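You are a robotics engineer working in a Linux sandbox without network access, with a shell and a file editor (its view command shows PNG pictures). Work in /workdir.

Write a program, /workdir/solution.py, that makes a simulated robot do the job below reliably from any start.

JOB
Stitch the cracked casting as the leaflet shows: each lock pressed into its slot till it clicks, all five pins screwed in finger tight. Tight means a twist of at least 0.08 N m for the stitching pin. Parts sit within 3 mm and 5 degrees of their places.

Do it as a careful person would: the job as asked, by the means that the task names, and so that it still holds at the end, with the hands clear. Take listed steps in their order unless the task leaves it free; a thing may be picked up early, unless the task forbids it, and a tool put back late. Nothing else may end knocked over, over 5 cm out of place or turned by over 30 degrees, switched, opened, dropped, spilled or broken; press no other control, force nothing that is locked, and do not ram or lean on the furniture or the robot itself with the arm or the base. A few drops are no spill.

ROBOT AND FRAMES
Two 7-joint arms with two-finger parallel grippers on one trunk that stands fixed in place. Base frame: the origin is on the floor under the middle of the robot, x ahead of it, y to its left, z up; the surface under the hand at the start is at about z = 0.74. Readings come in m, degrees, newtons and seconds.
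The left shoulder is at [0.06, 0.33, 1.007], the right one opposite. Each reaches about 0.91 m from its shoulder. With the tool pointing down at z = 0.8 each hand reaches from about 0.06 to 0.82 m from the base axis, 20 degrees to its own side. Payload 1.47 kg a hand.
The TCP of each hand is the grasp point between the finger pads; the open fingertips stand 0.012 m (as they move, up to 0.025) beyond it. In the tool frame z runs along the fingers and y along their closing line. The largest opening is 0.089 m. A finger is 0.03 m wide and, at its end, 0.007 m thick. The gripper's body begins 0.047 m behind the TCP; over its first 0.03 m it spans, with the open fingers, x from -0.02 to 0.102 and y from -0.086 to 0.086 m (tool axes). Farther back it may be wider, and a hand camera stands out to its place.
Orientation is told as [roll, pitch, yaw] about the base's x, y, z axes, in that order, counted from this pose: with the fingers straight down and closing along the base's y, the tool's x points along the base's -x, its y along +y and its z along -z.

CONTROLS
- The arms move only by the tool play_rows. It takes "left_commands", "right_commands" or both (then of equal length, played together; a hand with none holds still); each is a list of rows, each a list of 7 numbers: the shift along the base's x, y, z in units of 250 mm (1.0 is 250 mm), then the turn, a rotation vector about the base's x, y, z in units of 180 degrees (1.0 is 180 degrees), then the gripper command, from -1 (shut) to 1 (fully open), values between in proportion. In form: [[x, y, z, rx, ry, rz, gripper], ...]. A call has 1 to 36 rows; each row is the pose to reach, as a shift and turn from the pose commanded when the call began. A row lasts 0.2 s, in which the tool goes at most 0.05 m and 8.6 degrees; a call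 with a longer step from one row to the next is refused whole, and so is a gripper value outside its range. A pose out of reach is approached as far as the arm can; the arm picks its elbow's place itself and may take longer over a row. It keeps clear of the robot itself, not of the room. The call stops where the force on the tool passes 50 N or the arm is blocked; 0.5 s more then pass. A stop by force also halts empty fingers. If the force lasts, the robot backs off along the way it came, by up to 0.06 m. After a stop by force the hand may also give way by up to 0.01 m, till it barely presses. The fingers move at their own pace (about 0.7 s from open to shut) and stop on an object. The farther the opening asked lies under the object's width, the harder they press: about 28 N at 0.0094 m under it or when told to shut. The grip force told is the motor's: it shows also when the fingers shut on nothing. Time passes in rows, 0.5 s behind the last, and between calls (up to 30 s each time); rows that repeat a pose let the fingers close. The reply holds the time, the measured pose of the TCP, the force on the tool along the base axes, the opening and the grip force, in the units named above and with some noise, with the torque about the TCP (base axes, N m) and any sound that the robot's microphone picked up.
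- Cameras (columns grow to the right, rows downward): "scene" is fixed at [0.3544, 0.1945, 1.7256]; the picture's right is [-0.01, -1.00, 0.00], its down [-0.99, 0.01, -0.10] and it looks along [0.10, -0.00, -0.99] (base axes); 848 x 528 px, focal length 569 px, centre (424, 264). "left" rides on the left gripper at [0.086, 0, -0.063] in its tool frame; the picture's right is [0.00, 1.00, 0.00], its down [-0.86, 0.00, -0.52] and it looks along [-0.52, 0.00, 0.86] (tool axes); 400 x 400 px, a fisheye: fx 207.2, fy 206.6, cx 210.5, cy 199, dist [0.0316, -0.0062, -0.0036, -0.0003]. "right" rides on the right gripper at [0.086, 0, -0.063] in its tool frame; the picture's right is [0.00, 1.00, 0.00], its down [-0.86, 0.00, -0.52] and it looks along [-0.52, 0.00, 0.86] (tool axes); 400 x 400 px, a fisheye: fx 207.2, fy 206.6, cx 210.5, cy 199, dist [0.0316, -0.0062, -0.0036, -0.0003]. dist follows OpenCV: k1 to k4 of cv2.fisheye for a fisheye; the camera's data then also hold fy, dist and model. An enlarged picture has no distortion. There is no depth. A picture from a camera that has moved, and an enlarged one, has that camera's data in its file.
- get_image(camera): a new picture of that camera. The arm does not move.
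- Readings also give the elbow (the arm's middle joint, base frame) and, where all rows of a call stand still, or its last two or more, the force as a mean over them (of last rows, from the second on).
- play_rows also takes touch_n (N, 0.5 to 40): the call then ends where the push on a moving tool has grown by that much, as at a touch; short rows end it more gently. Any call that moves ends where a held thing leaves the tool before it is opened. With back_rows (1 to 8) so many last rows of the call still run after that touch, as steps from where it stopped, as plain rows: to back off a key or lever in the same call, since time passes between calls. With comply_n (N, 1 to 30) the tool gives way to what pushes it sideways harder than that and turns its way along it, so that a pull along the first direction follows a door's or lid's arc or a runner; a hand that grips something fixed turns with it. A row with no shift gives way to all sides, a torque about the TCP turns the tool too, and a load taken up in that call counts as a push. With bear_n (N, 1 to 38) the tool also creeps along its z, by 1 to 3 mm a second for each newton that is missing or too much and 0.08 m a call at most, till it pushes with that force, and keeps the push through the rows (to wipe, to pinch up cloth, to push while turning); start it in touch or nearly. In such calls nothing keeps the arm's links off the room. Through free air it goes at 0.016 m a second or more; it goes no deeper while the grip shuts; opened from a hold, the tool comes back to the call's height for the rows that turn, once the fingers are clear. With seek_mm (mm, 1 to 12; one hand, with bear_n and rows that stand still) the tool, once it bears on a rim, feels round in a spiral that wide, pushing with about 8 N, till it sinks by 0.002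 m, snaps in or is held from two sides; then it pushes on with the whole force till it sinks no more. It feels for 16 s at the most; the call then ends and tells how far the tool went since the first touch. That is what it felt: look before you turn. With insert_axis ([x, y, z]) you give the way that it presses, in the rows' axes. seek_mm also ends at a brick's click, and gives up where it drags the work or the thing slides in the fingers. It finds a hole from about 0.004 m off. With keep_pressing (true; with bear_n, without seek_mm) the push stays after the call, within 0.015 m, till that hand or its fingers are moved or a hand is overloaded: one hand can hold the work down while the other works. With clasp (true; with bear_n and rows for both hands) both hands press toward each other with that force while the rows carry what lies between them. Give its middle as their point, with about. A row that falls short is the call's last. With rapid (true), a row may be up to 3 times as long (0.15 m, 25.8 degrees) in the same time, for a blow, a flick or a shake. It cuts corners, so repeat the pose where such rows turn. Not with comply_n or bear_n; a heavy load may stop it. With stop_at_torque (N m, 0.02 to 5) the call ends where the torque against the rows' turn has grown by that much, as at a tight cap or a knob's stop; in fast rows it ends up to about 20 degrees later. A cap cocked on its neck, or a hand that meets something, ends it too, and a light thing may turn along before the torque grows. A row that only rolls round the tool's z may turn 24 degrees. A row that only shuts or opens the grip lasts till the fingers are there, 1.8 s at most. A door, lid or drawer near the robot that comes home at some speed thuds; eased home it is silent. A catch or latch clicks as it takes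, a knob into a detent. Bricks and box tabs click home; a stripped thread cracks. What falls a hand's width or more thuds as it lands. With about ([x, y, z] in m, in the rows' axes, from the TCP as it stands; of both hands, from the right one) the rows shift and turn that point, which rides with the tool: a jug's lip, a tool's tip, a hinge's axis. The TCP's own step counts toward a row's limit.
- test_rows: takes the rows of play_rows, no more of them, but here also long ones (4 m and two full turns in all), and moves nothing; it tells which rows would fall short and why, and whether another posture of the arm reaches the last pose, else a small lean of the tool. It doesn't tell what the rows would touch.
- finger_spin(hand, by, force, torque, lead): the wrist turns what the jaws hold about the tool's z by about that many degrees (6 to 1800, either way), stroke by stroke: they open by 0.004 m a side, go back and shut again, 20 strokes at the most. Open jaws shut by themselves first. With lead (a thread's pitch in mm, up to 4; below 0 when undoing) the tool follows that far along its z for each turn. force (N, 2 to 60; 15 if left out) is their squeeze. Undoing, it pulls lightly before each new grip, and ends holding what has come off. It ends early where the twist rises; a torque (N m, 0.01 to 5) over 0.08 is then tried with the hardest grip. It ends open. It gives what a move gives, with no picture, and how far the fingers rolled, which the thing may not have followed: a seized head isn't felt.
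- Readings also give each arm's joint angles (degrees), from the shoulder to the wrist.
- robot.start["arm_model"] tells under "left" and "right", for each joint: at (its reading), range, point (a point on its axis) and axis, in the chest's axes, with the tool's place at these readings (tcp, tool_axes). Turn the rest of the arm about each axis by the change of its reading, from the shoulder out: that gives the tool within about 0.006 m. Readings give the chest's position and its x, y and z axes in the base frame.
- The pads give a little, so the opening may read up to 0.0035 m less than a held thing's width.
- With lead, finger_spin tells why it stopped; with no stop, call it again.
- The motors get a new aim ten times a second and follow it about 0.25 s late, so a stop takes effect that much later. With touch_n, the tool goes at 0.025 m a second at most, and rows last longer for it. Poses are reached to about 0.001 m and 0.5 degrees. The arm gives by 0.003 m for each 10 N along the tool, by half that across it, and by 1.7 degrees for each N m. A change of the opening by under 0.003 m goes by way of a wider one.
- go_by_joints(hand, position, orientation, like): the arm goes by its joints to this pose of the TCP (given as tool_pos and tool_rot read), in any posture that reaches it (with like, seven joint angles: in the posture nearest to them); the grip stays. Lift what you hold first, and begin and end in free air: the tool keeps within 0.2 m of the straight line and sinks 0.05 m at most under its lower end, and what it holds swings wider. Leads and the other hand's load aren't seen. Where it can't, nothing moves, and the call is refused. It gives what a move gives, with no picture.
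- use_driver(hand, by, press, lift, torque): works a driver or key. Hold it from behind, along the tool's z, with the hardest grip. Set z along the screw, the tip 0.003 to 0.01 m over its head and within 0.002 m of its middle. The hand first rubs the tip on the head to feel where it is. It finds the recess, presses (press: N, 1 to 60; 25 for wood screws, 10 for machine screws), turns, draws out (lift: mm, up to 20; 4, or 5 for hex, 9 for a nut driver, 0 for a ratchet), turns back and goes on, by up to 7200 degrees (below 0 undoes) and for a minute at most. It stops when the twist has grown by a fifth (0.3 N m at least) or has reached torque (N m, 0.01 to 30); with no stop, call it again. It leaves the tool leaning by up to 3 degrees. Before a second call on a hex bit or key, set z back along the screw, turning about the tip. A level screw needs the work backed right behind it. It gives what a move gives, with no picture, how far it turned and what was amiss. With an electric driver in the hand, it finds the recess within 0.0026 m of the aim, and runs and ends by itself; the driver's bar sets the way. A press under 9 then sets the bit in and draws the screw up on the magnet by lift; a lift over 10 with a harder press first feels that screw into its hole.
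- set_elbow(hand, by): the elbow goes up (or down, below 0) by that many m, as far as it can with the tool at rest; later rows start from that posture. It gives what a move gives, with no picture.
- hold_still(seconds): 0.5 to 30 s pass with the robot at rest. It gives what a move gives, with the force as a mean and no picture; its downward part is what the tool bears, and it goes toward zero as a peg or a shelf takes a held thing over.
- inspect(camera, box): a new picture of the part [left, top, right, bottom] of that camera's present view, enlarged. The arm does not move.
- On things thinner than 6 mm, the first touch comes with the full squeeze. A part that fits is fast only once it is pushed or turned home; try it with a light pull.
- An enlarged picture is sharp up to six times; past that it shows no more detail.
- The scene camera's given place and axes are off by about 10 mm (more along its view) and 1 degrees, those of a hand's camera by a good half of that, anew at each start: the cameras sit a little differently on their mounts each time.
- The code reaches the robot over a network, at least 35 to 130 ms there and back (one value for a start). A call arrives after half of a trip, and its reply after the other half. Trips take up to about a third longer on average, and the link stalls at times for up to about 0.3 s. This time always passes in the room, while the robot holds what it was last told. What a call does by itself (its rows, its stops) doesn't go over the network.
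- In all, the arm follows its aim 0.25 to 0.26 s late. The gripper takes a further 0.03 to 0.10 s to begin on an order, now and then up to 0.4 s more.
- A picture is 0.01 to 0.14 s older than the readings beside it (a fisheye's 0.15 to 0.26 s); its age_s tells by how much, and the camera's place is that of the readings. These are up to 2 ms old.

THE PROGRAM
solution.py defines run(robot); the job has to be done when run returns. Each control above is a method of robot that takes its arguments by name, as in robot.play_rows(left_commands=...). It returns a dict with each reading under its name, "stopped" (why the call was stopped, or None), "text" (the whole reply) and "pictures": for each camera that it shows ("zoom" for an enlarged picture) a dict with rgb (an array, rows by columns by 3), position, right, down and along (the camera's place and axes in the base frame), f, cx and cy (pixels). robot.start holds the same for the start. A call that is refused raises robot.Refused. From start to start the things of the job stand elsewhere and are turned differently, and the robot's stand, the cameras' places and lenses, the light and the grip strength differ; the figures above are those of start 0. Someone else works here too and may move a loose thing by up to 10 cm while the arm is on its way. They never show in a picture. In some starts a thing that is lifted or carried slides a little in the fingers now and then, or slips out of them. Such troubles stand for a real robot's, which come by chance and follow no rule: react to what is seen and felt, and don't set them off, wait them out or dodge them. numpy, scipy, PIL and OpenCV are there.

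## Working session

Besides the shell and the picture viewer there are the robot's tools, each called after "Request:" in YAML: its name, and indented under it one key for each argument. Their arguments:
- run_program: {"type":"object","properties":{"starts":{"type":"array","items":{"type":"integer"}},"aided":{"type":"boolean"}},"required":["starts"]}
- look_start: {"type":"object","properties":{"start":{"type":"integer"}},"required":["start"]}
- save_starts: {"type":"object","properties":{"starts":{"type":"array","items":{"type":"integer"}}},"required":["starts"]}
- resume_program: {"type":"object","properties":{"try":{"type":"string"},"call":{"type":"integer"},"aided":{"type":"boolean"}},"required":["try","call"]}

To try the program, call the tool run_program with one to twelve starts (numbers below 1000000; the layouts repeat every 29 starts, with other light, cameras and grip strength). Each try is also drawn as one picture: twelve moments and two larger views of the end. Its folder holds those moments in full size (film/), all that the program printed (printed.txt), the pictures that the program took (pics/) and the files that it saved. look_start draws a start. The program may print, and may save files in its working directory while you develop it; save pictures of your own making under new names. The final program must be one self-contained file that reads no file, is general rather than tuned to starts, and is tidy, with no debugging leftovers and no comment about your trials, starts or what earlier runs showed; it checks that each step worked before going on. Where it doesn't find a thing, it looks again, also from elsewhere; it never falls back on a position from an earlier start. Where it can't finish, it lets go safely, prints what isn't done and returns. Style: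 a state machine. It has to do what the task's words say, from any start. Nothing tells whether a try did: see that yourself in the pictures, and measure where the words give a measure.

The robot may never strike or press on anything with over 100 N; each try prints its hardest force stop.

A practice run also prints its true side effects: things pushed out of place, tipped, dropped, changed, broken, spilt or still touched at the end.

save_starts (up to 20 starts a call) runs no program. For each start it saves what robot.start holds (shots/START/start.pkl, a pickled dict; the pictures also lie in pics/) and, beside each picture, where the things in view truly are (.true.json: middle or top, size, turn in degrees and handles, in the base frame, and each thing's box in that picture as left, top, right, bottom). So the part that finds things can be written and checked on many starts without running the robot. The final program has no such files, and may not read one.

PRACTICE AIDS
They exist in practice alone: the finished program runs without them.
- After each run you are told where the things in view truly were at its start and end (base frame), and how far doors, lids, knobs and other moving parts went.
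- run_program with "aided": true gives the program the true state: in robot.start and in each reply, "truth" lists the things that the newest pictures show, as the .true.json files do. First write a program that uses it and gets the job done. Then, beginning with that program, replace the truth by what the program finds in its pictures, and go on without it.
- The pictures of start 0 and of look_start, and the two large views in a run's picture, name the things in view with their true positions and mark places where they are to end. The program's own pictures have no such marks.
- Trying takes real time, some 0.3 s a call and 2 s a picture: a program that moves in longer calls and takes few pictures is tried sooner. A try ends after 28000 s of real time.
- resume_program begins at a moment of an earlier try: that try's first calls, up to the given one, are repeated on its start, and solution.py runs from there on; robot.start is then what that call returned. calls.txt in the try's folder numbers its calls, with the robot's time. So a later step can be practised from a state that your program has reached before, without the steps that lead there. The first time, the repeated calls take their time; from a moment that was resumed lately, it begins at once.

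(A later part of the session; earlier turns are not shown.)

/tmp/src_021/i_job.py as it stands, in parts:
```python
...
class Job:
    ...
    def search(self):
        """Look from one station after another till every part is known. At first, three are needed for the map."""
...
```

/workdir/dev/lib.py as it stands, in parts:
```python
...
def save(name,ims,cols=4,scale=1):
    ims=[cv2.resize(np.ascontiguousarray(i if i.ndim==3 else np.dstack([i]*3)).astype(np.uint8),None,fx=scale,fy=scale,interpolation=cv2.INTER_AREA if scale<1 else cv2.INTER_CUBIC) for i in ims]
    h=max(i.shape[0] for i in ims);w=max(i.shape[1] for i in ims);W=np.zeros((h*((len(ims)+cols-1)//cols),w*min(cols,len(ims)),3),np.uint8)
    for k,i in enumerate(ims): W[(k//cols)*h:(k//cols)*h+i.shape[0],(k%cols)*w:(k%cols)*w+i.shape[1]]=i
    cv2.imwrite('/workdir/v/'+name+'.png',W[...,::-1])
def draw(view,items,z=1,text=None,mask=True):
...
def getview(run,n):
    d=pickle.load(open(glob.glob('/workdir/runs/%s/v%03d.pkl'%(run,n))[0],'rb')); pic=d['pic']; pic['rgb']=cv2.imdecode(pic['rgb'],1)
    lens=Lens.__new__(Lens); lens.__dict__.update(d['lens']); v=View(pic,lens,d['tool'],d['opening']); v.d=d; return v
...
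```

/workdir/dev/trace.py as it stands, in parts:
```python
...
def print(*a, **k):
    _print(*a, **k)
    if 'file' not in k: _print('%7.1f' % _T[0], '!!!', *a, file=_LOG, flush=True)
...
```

```bash
cd /workdir/dev && python3 - <<'E'
from lib import *
ims=[]
for run,ns in (('022_start17',(82,83)),('022_start3',(98,99))):
    for n in ns: ims.append(draw(getview(run,n),[],1,run+' %d'%n))
save('a',ims,4,0.7)
E
cd ..; python3 - <<'E'
import re
for l in open('runs/022_start3/log.txt'):
    m=re.search(r"F \[(.*?)\]",l)
    if ('stop' in l.lower() and 'touch' not in l and 'torque' not in l) or (m and max(abs(float(x)) for x in m[1].split(','))>28): print(l[:330])
E
```

```text
 1793.0    722 r play_ 1  [0.6362, -0.0344, 0.7914] [0.0, 0.0, 179.8] w 0.02 F [1.0, 0.1, 0.5] Mz 0.03 j7 -37/-27 ['stops so far: 1, the hardest at 50 N']

 1794.0    723 r play_ 2  [0.6359, -0.0345, 0.8113] [0.0, 0.0, 179.9] w 0.02 F [-0.3, 0.4, 0.8] Mz 0.04 j7 -36/-27 ['stops so far: 1, the hardest at 50 N']

 1795.2    724 r play_ 3  [0.6366, -0.0349, 0.811] [0.0, -0.1, 179.8] w 0.0001 F [-0.3, -0.5, 0.4] Mz 0.01 j7 -36/-27 ['stops so far: 1, the hardest at 50 N']

 1800.9    726 r play_ 4  [0.6365, -0.0342, 0.8624] [0.0, 0.0, 179.9] w 0.0001 F [-0.4, 0.5, -0.5] Mz -0.04 j7 -35/-27 ['stops so far: 1, the hardest at 50 N']

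 1802.0    727 r hold_   [0.6366, -0.0343, 0.8621] [0.0, -0.1, 179.9] w 0.0001 F [-0.3, -0.4, 0.3] Mz 0.03 j7 -35/-27 ['stops so far: 1, the hardest at 50 N']

 1829.8    730 r play_ 14  [0.3303, -0.5005, 1.0501] [-0.3, -0.1, 90.2] w 0.0001 F [-0.3, -0.1, 0.5] Mz 0.0 j7 -61/-57 ['stops so far: 1, the hardest at 50 N']

 1835.8    732 l play_ 25  [0.6101, -0.0754, 0.9894] [0.0, 10.0, 89.8] w 0.0888 F [0.4, 0.2, -0.9] Mz 0.0 j7 -40/-57 ['stops so far: 1, the hardest at 50 N']

 1836.9    733 l hold_   [0.61, -0.0753, 0.9896] [-0.1, 10.0, 89.8] w 0.0888 F [0.3, 0.1, 0.3] Mz 0.02 j7 -40/-57 ['stops so far: 1, the hardest at 50 N']

 1846.2    740 l play_ 25  [0.614, 0.0166, 0.9899] [0.0, 9.9, -90.0] w 0.0888 F [0.2, 0.3, 0.1] Mz 0.03 j7 131/123 ['stops so far: 1, the hardest at 50 N']

 1847.3    741 l hold_   [0.6141, 0.0165, 0.9899] [0.0, 9.9, -90.1] w 0.0888 F [0.3, -0.2, -0.7] Mz -0.03 j7 130/123 ['stops so far: 1, the hardest at 50 N']

 1857.4    748 l play_ 4  [0.5137, -0.0262, 0.8578] [-0.2, 0.3, -88.6] w 0.0282 F [0.9, 0.4, -0.1] Mz -0.01 j7 143/130 ['stops so far: 1, the hardest at 50 N']

 1858.4    749 l hold_   [0.514, -0.0262, 0.8579] [-0.3, 0.2, -88.6] w 0.0282 F [0.8, -1.0, -1.6] Mz 0.0 j7 143/130 ['stops so far: 1, the hardest at 50 N']

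 1864.9    752 l play_ 1  [0.5136, -0.0255, 0.7914] [0.2, 0.0, -84.6] w 0.0129 F [-0.2, 0.0, -0.2] Mz 0.01 j7 149/134 ['stops so far: 1, the hardest at 50 N']

 1866.3    753 l play_ 4  [0.5121, -0.0266, 0.8579] [0.2, 0.0, -84.6] w 0.0129 F [-0.1, 0.0, -0.6] Mz -0.01 j7 147/134 ['stops so far: 1, the hardest at 50 N']

 1868.9    755 l play_ 5  [0.6245, 0.1555, 0.8329] [0.2, 0.0, -80.3] w 0.0129 F [-0.2, 0.0, -0.1] Mz 0.01 j7 129/117 ['stops so far: 1, the hardest at 50 N']

 1869.9    756 l hold_   [0.6246, 0.1555, 0.8328] [0.2, 0.0, -80.3] w 0.0129 F [-0.4, -0.3, -0.5] Mz -0.04 j7 129/117 ['stops so far: 1, the hardest at 50 N']

 1873.0    759 l play_ 1  [0.6244, 0.1547, 0.8207] [0.1, 0.0, -81.4] w 0.0129 F [-0.3, -0.5, -1.0] Mz -0.02 j7 128/116 ['stops so far: 1, the hardest at 50 N']

 1873.8    760 l play_ 1  [0.6245, 0.1547, 0.8209] [0.1, 0.0, -81.4] w 0.0129 F [0.5, -0.9, -0.2] Mz 0.0 j7 128/116 ['stops so far: 1, the hardest at 50 N']

 1877.5    762 l play_ 1  [0.625, 0.1544, 0.8124] [-0.2, 0.0, -81.4] w 0.0129 F [1.1, -0.8, 1.1] Mz -0.01 j7 128/116 ['stops so far: 1, the hardest at 50 N']

 1881.7    764 l play_ 1  [0.6246, 0.1545, 0.8101] [-0.4, -0.1, -14.6] w 0.0238 F [-0.2, -0.1, -0.2] Mz 0.01 j7 -144/-177 ['stops so far: 1, the hardest at 50 N']

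 1885.4    765 l play_ 15  [0.6255, 0.1543, 0.8109] [-0.1, 0.1, -74.3] w 0.0238 F [0.0, 0.2, -0.6] Mz 0.02 j7 135/123 ['stops so far: 1, the hardest at 50 N']

 1886.6    766 l play_ 1  [0.6251, 0.1542, 0.811] [-0.2, 0.1, -74.4] w 0.0133 F [-2.2, -1.0, 0.3] Mz -0.04 j7 135/123 ['stops so far: 1, the hardest at 50 N']

 1891.0    768 l play_ 1  [0.6258, 0.1544, 0.8108] [0.0, 0.2, -14.8] w 0.0242 F [0.4, -0.4, -0.8] Mz 0.02 j7 -144/-178 ['stops so far: 1, the hardest at 50 N']

 1894.7    769 l play_ 15  [0.6243, 0.1535, 0.8095] [-0.2, -0.2, -74.4] w 0.0242 F [-1.1, 0.1, -0.2] Mz -0.01 j7 135/123 ['stops so far: 1, the hardest at 50 N']

 1895.7    770 l play_ 1  [0.6248, 0.1536, 0.8095] [0.3, 0.2, -74.5] w 0.0129 F [2.3, -0.5, -0.9] Mz 0.01 j7 136/123 ['stops so far: 1, the hardest at 50 N']

 1900.0    772 l play_ 1  [0.6251, 0.153, 0.8082] [0.3, -0.3, -14.7] w 0.024 F [0.1, 0.1, 0.4] Mz -0.01 j7 -143/-177 ['stops so far: 1, the hardest at 50 N']

 1903.6    773 l play_ 15  [0.6237, 0.1554, 0.8088] [-0.3, 0.2, -74.3] w 0.024 F [-0.9, 0.0, -0.2] Mz -0.01 j7 136/123 ['stops so far: 1, the hardest at 50 N']

 1904.6    774 l play_ 1  [0.6246, 0.1556, 0.8093] [-0.2, 0.1, -74.4] w 0.0134 F [0.7, 0.1, 0.4] Mz 0.01 j7 136/123 ['stops so far: 1, the hardest at 50 N']

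 1909.0    776 l play_ 1  [0.6251, 0.1554, 0.8077] [0.0, 0.0, -14.7] w 0.024 F [-0.2, 1.2, 0.7] Mz 0.0 j7 -144/-178 ['stops so far: 1, the hardest at 50 N']

 1912.5    777 l play_ 15  [0.6253, 0.1542, 0.8071] [-0.2, 0.0, -74.5] w 0.024 F [0.2, -0.9, -0.6] Mz 0.02 j7 136/123 ['stops so far: 1, the hardest at 50 N']

 1913.5    778 l play_ 1  [0.6251, 0.1542, 0.8071] [-0.2, 0.0, -74.4] w 0.0136 F [-0.9, 0.1, -0.8] Mz -0.01 j7 136/123 ['stops so far: 1, the hardest at 50 N']

 1917.9    780 l play_ 1  [0.6253, 0.1541, 0.8063] [-0.1, -0.1, -14.6] w 0.024 F [-0.3, -0.1, -0.4] Mz 0.0 j7 -144/-177 ['stops so far: 1, the hardest at 50 N']

 1921.6    781 l play_ 15  [0.6244, 0.1532, 0.8059] [0.0, 0.1, -74.6] w 0.024 F [0.6, 0.4, -0.3] Mz 0.01 j7 136/123 ['stops so far: 1, the hardest at 50 N']

 1922.6    782 l play_ 1  [0.6251, 0.1533, 0.8059] [0.2, 0.0, -74.7] w 0.0128 F [3.0, -0.4, -0.3] Mz -0.02 j7 136/123 ['stops so far: 1, the hardest at 50 N']

 1927.3    784 l play_ 1  [0.6244, 0.1533, 0.8047] [0.1, 0.5, -14.6] w 0.0242 F [0.4, -0.1, 0.1] Mz -0.01 j7 -143/-177 ['stops so far: 1, the hardest at 50 N']

 1930.9    785 l play_ 15  [0.6255, 0.1541, 0.8048] [-0.3, -0.2, -74.4] w 0.0242 F [0.6, -0.8, 0.7] Mz -0.01 j7 136/123 ['stops so far: 1, the hardest at 50 N']

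 1932.0    786 l play_ 1  [0.6251, 0.1544, 0.8046] [-0.4, -0.2, -74.5] w 0.0128 F [-1.9, -0.8, 1.4] Mz 0.03 j7 136/123 ['stops so far: 1, the hardest at 50 N']

 1936.5    788 l play_ 1  [0.6251, 0.155, 0.8035] [-0.3, -0.4, -14.8] w 0.0239 F [0.5, 0.8, -0.4] Mz 0.01 j7 -143/-178 ['stops so far: 1, the hardest at 50 N']

 1940.2    789 l play_ 15  [0.6259, 0.1531, 0.8032] [0.2, 0.3, -74.4] w 0.0239 F [0.3, 0.1, -0.2] Mz 0.01 j7 137/123 ['stops so far: 1, the hardest at 50 N']

 1941.2    790 l play_ 1  [0.625, 0.1535, 0.8031] [0.1, 0.4, -74.4] w 0.013 F [-2.6, -0.4, 0.9] Mz 0.03 j7 137/123 ['stops so far: 1, the hardest at 50 N']

 1943.5    792 l play_ 1  [0.6242, 0.1538, 0.8032] [0.0, 0.2, -127.9] w 0.0239 F [-0.8, 0.1, 0.1] Mz 0.01 j7 88/70 ['stops so far: 1, the hardest at 50 N']

 1955.4    794 l play_ 1  [0.6241, 0.154, 0.803] [0.0, 0.2, -140.7] w 0.0259 F [-0.5, 0.1, 0.3] Mz 0.01 j7 76/57 ['stops so far: 1, the hardest at 50 N']

 1956.6    795 l play_ 3  [0.6245, 0.1539, 0.8578] [0.0, 0.2, -140.7] w 0.0259 F [-0.5, 0.5, -0.6] Mz -0.05 j7 73/57 ['stops so far: 1, the hardest at 50 N']

 1957.7    796 l hold_   [0.6245, 0.1536, 0.8577] [0.0, 0.2, -140.7] w 0.0259 F [-0.2, -0.3, -0.2] Mz 0.01 j7 73/57 ['stops so far: 1, the hardest at 50 N']

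 1978.8    799 l play_ 18  [0.6268, -0.0496, 0.9902] [-0.2, 10.0, 89.9] w 0.0887 F [0.6, 0.0, -0.7] Mz 0.0 j7 -42/-59 ['stops so far: 1, the hardest at 50 N']

 1979.8    800 l hold_   [0.6268, -0.0497, 0.9902] [-0.3, 10.0, 90.1] w 0.0887 F [0.4, 0.7, 0.1] Mz -0.01 j7 -41/-59 ['stops so far: 1, the hardest at 50 N']

 1995.2    808 l play_ 7  [0.4428, -0.2444, 0.8555] [0.3, -0.1, 77.8] w 0.0284 F [0.5, 0.5, 0.4] Mz 0.0 j7 -28/-46 ['stops so far: 1, the hardest at 50 N']

 1996.3    809 l hold_   [0.4423, -0.2444, 0.8554] [0.3, -0.1, 77.7] w 0.0284 F [-0.2, -0.2, 0.7] Mz 0.02 j7 -28/-46 ['stops so far: 1, the hardest at 50 N']

 1997.4    810 l hold_   [0.4424, -0.2444, 0.8553] [0.3, -0.1, 77.7] w 0.0284 F [-0.1, -0.7, 0.3] Mz 0.0 j7 -28/-46 ['stops so far: 1, the hardest at 50 N']

 2005.3    813 l play_ 1  [0.4415, -0.2442, 0.7916] [0.3, -0.1, 75.7] w 0.0284 F [-0.2, 0.1, -0.6] Mz 0.0 j7 -28/-48 ['stops so far: 1, the hardest at 50 N']

 2006.5    814 l play_ 1  [0.4416, -0.2441, 0.7913] [0.3, -0.1, 75.7] w 0.0129 F [0.1, 0.4, 1.1] Mz 0.03 j7 -28/-48 ['stops so far: 1, the hardest at 50 N']

 2007.9    815 l play_ 4  [0.4416, -0.2441, 0.8562] [0.2, 0.0, 75.7] w 0.0129 F [-0.8, 0.1, -0.4] Mz 0.01 j7 -30/-48 ['stops so far: 1, the hardest at 50 N']

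 2010.7    817 l play_ 9  [0.5661, 0.0284, 0.8095] [-0.2, 0.1, 141.3] w 0.0129 F [0.5, -1.1, -0.7] Mz 0.0 j7 17/-8 ['stops so far: 1, the hardest at 50 N']

 2011.8    818 l hold_   [0.5662, 0.028, 0.8096] [-0.1, 0.1, 141.2] w 0.0129 F [0.2, -0.7, -0.8] Mz 0.01 j7 17/-8 ['stops so far: 1, the hardest at 50 N']

 2012.8    819 l hold_   [0.5662, 0.028, 0.8096] [-0.1, 0.1, 141.2] w 0.0129 F [0.3, 0.1, 0.2] Mz 0.0 j7 17/-8 ['stops so far: 1, the hardest at 50 N']

 2017.8    823 l play_ 1  [0.5647, 0.0305, 0.7912] [-0.1, 0.1, 138.5] w 0.0228 F [0.6, -0.3, -0.2] Mz 0.0 j7 15/-11 ['stops so far: 1, the hardest at 50 N']

 2019.2    824 l play_ 4  [0.5649, 0.0313, 0.8563] [-0.1, 0.1, 138.5] w 0.0228 F [0.3, 0.8, -0.5] Mz -0.04 j7 12/-11 ['stops so far: 1, the hardest at 50 N']

 2023.6    826 l play_ 18  [0.5636, -0.0458, 0.9292] [0.4, 10.0, -89.9] w 0.0892 F [0.6, 0.2, -0.9] Mz 0.03 j7 140/130 ['stops so far: 1, the hardest at 50 N']

 2024.6    827 l hold_   [0.5637, -0.0456, 0.9293] [0.4, 10.0, -90.0] w 0.0892 F [0.3, -0.4, 0.3] Mz 0.0 j7 140/130 ['stops so far: 1, the hardest at 50 N']

 2031.0    832 l play_ 3  [0.5653, 0.0295, 0.8573] [-0.1, 0.1, -101.2] w 0.0283 F [-0.3, -0.5, 0.0] Mz -0.01 j7 123/110 ['stops so far: 1, the hardest at 50 N']

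 2032.0    833 l hold_   [0.5656, 0.0296, 0.8575] [-0.1, 0.1, -101.2] w 0.0283 F [-0.9, 0.8, -0.8] Mz -0.01 j7 123/110 ['stops so far: 1, the hardest at 50 N']

 2039.3    836 l play_ 1  [0.5655, 0.03, 0.7919] [0.0, -0.2, -101.2] w 0.0283 F [0.4, -0.4, -0.6] Mz 0.03 j7 125/109 ['stops so far: 1, the hardest at 50 N']

 2040.5    837 l play_ 1  [0.5654, 0.0298, 0.7926] [0.0, -0.2, -101.2] w 0.0134 F [-0.1, -0.5, 0.2] Mz 0.0 j7 125/109 ['stops so far: 1, the hardest at 50 N']

 2041.8    838 l play_ 4  [0.565, 0.0304, 0.8567] [0.0, -0.2, -101.2] w 0.0134 F [0.3, 0.3, -0.5] Mz -0.01 j7 123/109 ['stops so far: 1, the hardest at 50 N']

 2044.0    840 l play_ 3  [0.6285, 0.111, 0.8379] [0.1, 0.4, -100.1] w 0.0134 F [0.4, 0.9, 0.0] Mz -0.01 j7 114/101 ['stops so far: 1, the hardest at 50 N']

 2045.0    841 l hold_   [0.6285, 0.111, 0.8378] [0.1, 0.3, -100.0] w 0.0134 F [0.1, -0.1, 0.0] Mz 0.02 j7 114/101 ['stops so far: 1, the hardest at 50 N']

 2048.5    844 l play_ 1  [0.6283, 0.1122, 0.8222] [0.1, -0.1, -101.5] w 0.0125 F [-0.1, -0.5, -0.2] Mz -0.02 j7 113/99 ['stops so far: 1, the hardest at 50 N']

 2049.3    845 l play_ 1  [0.6282, 0.112, 0.8221] [0.1, -0.1, -101.5] w 0.0125 F [0.3, 0.2, -0.2] Mz 0.01 j7 113/99 ['stops so far: 1, the hardest at 50 N']

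 2053.1    847 l play_ 1  [0.6278, 0.1115, 0.8137] [-0.1, 0.0, -101.6] w 0.0125 F [1.8, -1.1, -0.1] Mz 0.0 j7 114/99 ['stops so far: 1, the hardest at 50 N']

 2057.2    849 l play_ 1  [0.6265, 0.1109, 0.8124] [-0.1, -0.2, -20.5] w 0.0241 F [0.0, -0.1, 1.1] Mz -0.01 j7 -147/-179 ['stops so far: 1, the hardest at 50 N']

 2060.8    850 l play_ 15  [0.6289, 0.1135, 0.8121] [-0.3, 0.2, -80.1] w 0.0241 F [-0.5, -0.3, 0.4] Mz 0.02 j7 133/121 ['stops so far: 1, the hardest at 50 N']

 2061.8    851 l play_ 1  [0.6279, 0.1129, 0.8121] [-0.5, 0.2, -80.7] w 0.0134 F [-2.9, 0.2, 0.0] Mz 0.01 j7 132/120 ['stops so far: 1, the hardest at 50 N']

 2066.4    853 l play_ 1  [0.6275, 0.1128, 0.8113] [-0.2, 0.4, -18.2] w 0.0239 F [-0.5, 0.8, 0.8] Mz -0.02 j7 -145/-177 ['stops so far: 1, the hardest at 50 N']

 2070.0    854 l play_ 15  [0.6287, 0.1117, 0.8111] [-0.1, -0.3, -77.6] w 0.0239 F [-0.7, 0.2, 0.7] Mz -0.02 j7 136/123 ['stops so far: 1, the hardest at 50 N']

 2071.2    855 l play_ 1  [0.6282, 0.1115, 0.8112] [-0.2, -0.3, -77.7] w 0.0128 F [-3.4, 1.1, 0.7] Mz 0.03 j7 135/123 ['stops so far: 1, the hardest at 50 N']

 2075.9    857 l play_ 1  [0.6285, 0.1122, 0.81] [0.2, 0.0, -18.2] w 0.0242 F [0.2, 0.5, 0.2] Mz 0.03 j7 -145/-177 ['stops so far: 1, the hardest at 50 N']

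 2079.5    858 l play_ 15  [0.6281, 0.1123, 0.8092] [-0.3, -0.3, -77.8] w 0.0242 F [-1.0, -0.2, 0.3] Mz -0.01 j7 136/123 ['stops so far: 1, the hardest at 50 N']

 2080.5    859 l play_ 1  [0.628, 0.112, 0.8093] [-0.3, -0.3, -77.9] w 0.0128 F [1.0, -0.2, -0.1] Mz 0.03 j7 136/123 ['stops so far: 1, the hardest at 50 N']

 2084.8    861 l play_ 1  [0.6287, 0.1124, 0.8088] [-0.1, -0.1, -17.9] w 0.0242 F [-0.1, -0.6, 0.6] Mz -0.03 j7 -144/-177 ['stops so far: 1, the hardest at 50 N']

 2088.6    862 l play_ 15  [0.6273, 0.1116, 0.8078] [-0.3, -0.1, -77.9] w 0.0242 F [-0.1, 0.1, 0.3] Mz 0.0 j7 136/123 ['stops so far: 1, the hardest at 50 N']

 2089.6    863 l play_ 1  [0.6278, 0.1119, 0.8081] [-0.1, -0.1, -77.9] w 0.0126 F [0.7, 0.8, 0.3] Mz 0.01 j7 136/123 ['stops so far: 1, the hardest at 50 N']

 2095.4    865 l play_ 1  [0.6282, 0.1123, 0.8074] [0.1, -0.3, -17.7] w 0.024 F [1.1, -0.2, -0.8] Mz -0.04 j7 -144/-177 ['stops so far: 1, the hardest at 50 N']

 2099.0    866 l play_ 15  [0.6283, 0.1126, 0.8073] [-0.1, 0.4, -77.4] w 0.024 F [0.6, 0.0, 0.0] Mz 0.0 j7 136/124 ['stops so far: 1, the hardest at 50 N']

 2100.2    867 l play_ 1  [0.628, 0.1119, 0.8074] [-0.1, 0.4, -77.8] w 0.013 F [0.3, -0.2, -0.4] Mz 0.02 j7 136/123 ['stops so far: 1, the hardest at 50 N']

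 2104.6    869 l play_ 1  [0.6268, 0.1115, 0.8063] [0.1, 0.1, -17.7] w 0.024 F [0.5, -0.1, -0.6] Mz 0.01 j7 -144/-177 ['stops so far: 1, the hardest at 50 N']

 2108.2    870 l play_ 15  [0.6291, 0.112, 0.8063] [-0.3, -0.1, -77.5] w 0.024 F [0.2, -0.4, -0.1] Mz -0.04 j7 137/123 ['stops so far: 1, the hardest at 50 N']

 2109.2    871 l play_ 1  [0.6282, 0.1116, 0.806] [-0.5, 0.0, -78.1] w 0.0131 F [-1.8, -0.1, 0.5] Mz 0.02 j7 136/123 ['stops so far: 1, the hardest at 50 N']

 2113.5    873 l play_ 1  [0.6286, 0.1121, 0.805] [-0.1, 0.1, -17.8] w 0.024 F [-0.6, 0.0, -0.2] Mz 0.01 j7 -144/-177 ['stops so far: 1, the hardest at 50 N']

 2117.1    874 l play_ 15  [0.6275, 0.1121, 0.8048] [-0.3, -0.1, -77.7] w 0.024 F [0.5, -0.3, 0.8] Mz 0.01 j7 137/123 ['stops so far: 1, the hardest at 50 N']

 2118.1    875 l play_ 1  [0.6277, 0.1125, 0.8042] [-0.2, -0.1, -77.7] w 0.0126 F [0.8, -0.3, -1.2] Mz 0.03 j7 137/123 ['stops so far: 1, the hardest at 50 N']

 2120.6    877 l play_ 1  [0.6276, 0.1123, 0.8041] [-0.1, 0.1, -151.7] w 0.0241 F [-0.2, 0.0, -0.2] Mz -0.03 j7 70/49 ['stops so far: 1, the hardest at 50 N']

 2132.7    879 l play_ 1  [0.6279, 0.1123, 0.8041] [-0.1, 0.2, -162.8] w 0.0261 F [-0.7, 0.5, -0.4] Mz 0.06 j7 59/38 ['stops so far: 1, the hardest at 50 N']

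 2133.9    880 l play_ 3  [0.6274, 0.1123, 0.8599] [0.0, 0.2, -162.8] w 0.0261 F [0.3, 0.0, -0.6] Mz -0.02 j7 57/38 ['stops so far: 1, the hardest at 50 N']

 2134.9    881 l hold_   [0.6273, 0.112, 0.8598] [-0.1, 0.2, -162.8] w 0.0261 F [0.1, -0.1, -0.9] Mz 0.0 j7 57/38 ['stops so far: 1, the hardest at 50 N']

 2138.7    884 l play_ 13  [0.3319, 0.4988, 1.0479] [0.1, -0.1, -89.9] w 0.0261 F [0.0, -0.4, -0.7] Mz 0.01 j7 46/58 ['stops so far: 1, the hardest at 50 N']
```

View /workdir/v/a.png

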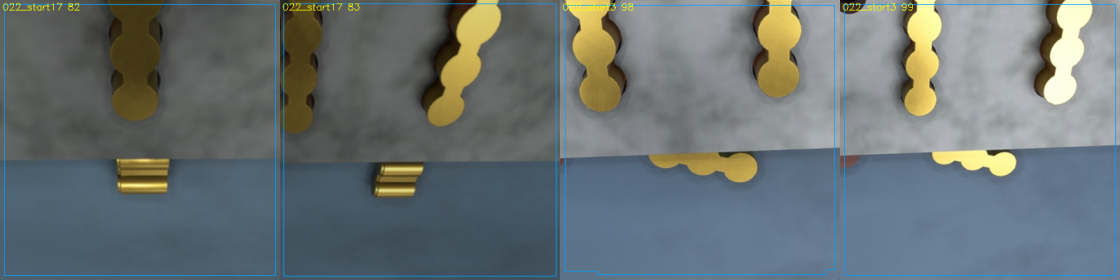

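```bash
cd /workdir && awk '$1>=1783 && $1<=1803' runs/022_start3/log.txt | cut -c1-400; grep -h -A4 "== INSERT" runs/022_start3/log.txt | tail -40 | grep touch_n | cut -c1-260 | head -4
```

```text
 1783.4    714 r hold_   [0.6378, -0.0344, 0.8208] [0.2, 0.2, -179.8] w 0.0099 F [0.4, 0.8, -1.2] Mz 0.01 j7 -36/-27 
 1784.5    715 r hold_   [0.6378, -0.0344, 0.8209] [0.2, 0.2, -179.8] w 0.0099 F [-0.1, -1.1, -0.7] Mz 0.02 j7 -36/-27 
 1784.5    look 150 call 716 [ 0.638 -0.034  0.788]
 1784.5    locate_held ('short lock (0.6376 -0.0347 0.7974|-0.2 -0.2 0.2) like 0.96 sup 0.86', 'moved', [-0.0, 0.2, 0.6], [-0.0, -0.0, 0.0], 'TRUE short  err [-0.4 -0.7 -0.6] yaw -90.0 tilt 0') 0.1s
 1784.5    refit_casting ([-0.02, -0.23, 0.0], np.float64(0.01)) 0.1s
 1784.5    place short lock 2 cost 1.1 (0.6365 -0.0347 0.7922|-180.0 -0.0 0.0)
 1784.5 == INSERT right call 716 done 5
 1786.3    717 r play_ 5 {'touch_n': 5} [0.6359, -0.0345, 0.7996] [0.0, -0.3, -179.9] w 0.0099 F [0.4, -1.1, 0.2] Mz -0.01 j7 -36/-27 
 1787.1    718 r play_ 1  [0.636, -0.0356, 0.8005] [-0.1, 0.1, 179.8] w 0.0099 F [-0.5, -0.3, -0.6] Mz -0.01 j7 -36/-27 
 1787.9    719 r play_ 1  [0.6362, -0.0344, 0.8002] [-0.2, 0.1, 179.8] w 0.0099 F [-0.6, 0.0, 0.2] Mz 0.04 j7 -36/-27 
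 1790.3    720 r play_ 9 {'touch_n': 9} [0.6368, -0.0346, 0.7962] [-0.1, 0.1, 179.9] w 0.0099 F [-3.1, -1.7, 4.8] Mz 0.0 j7 -36/-27 
 1792.0    721 r play_ 3 {'bear_n': 8, 'seek_mm': 2, 'insert_axis': [0.0, 0.0, -1.0]} [0.6362, -0.0344, 0.7912] [0.0, -0.1, 179.8] w 0.0099 F [1.1, -0.7, 0.2] Mz 0.03 j7 -37/-27 ['the right tool went since the first touch: [-0.0003, 0.0001, -0.005]', 'stops so far: 1, the hardest at 50 N', 'stopped in row 3 (right hand): the force on the tool passed its limit at 50 N (the readings are from after t
 1793.0    722 r play_ 1  [0.6362, -0.0344, 0.7914] [0.0, 0.0, 179.8] w 0.02 F [1.0, 0.1, 0.5] Mz 0.03 j7 -37/-27 ['stops so far: 1, the hardest at 50 N']
 1794.0    723 r play_ 2  [0.6359, -0.0345, 0.8113] [0.0, 0.0, 179.9] w 0.02 F [-0.3, 0.4, 0.8] Mz 0.04 j7 -36/-27 ['stops so far: 1, the hardest at 50 N']
 1794.0 == PRESS right call 723 done 5
 1795.2    724 r play_ 3  [0.6366, -0.0349, 0.811] [0.0, -0.1, 179.8] w 0.0001 F [-0.3, -0.5, 0.4] Mz 0.01 j7 -36/-27 ['stops so far: 1, the hardest at 50 N']
 1799.5    725 r play_ 23 {'touch_n': 20} [0.6364, -0.0341, 0.7974] [0.1, -0.1, 179.8] w 0.0001 F [-0.4, 0.0, 0.1] Mz -0.02 j7 -36/-27 ['heard: snap', 'stops so far: 1, the hardest at 50 N', "stopped in row 19 (right hand): the force on the tool changed by as much as was asked; the commanded pose now lies on the row's line, as far along as the tool g"]
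 1800.9    726 r play_ 4  [0.6365, -0.0342, 0.8624] [0.0, 0.0, 179.9] w 0.0001 F [-0.4, 0.5, -0.5] Mz -0.04 j7 -35/-27 ['stops so far: 1, the hardest at 50 N']
 1800.9 == VERIFY right call 726 done 5
 1802.0    727 r hold_   [0.6366, -0.0343, 0.8621] [0.0, -0.1, 179.9] w 0.0001 F [-0.3, -0.4, 0.3] Mz 0.03 j7 -35/-27 ['stops so far: 1, the hardest at 50 N']
 1802.0    look 151 call 728 [ 0.636 -0.035  0.77 ]
 1802.0    refit_casting ([0.05, 0.13, 0.0], np.float64(-0.12)) 0.1s
 1802.0    locate_seated ('short lock (0.6362 -0.0347 0.7652|0.0 0.0 -0.3) like 0.85 sup 0.96', 'TRUE short  err [0.2 0.3 0.2] yaw -90.0 tilt 0') 0.1s
 1802.0 == CHOOSE right call 728 done 6
 1802.0 !!! staging step skipped 6 0
 1802.0 == SEARCH right call 728 done 6
  376.7    185 l play_ 4 {'touch_n': 5} [0.5974, 0.0914, 0.8009] [-0.2, 0.0, -180.0] w 0.0099 F [-0.2, -0.1, -1.4] Mz 0.02 j7 28/24 
  380.8    188 l play_ 10 {'touch_n': 9} [0.5975, 0.0912, 0.7924] [-0.2, 0.0, -179.9] w 0.0099 F [-1.2, -0.2, -0.3] Mz 0.01 j7 28/24 
  488.5    235 l play_ 4 {'touch_n': 5} [0.6191, 0.1747, 0.8009] [-0.1, 0.2, 180.0] w 0.0101 F [0.1, -0.8, -0.6] Mz 0.0 j7 15/16 
  492.7    238 l play_ 10 {'touch_n': 9} [0.6204, 0.1754, 0.7915] [0.4, 0.0, 179.9] w 0.0101 F [-0.1, 0.3, -0.9] Mz 0.0 j7 14/15 
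```

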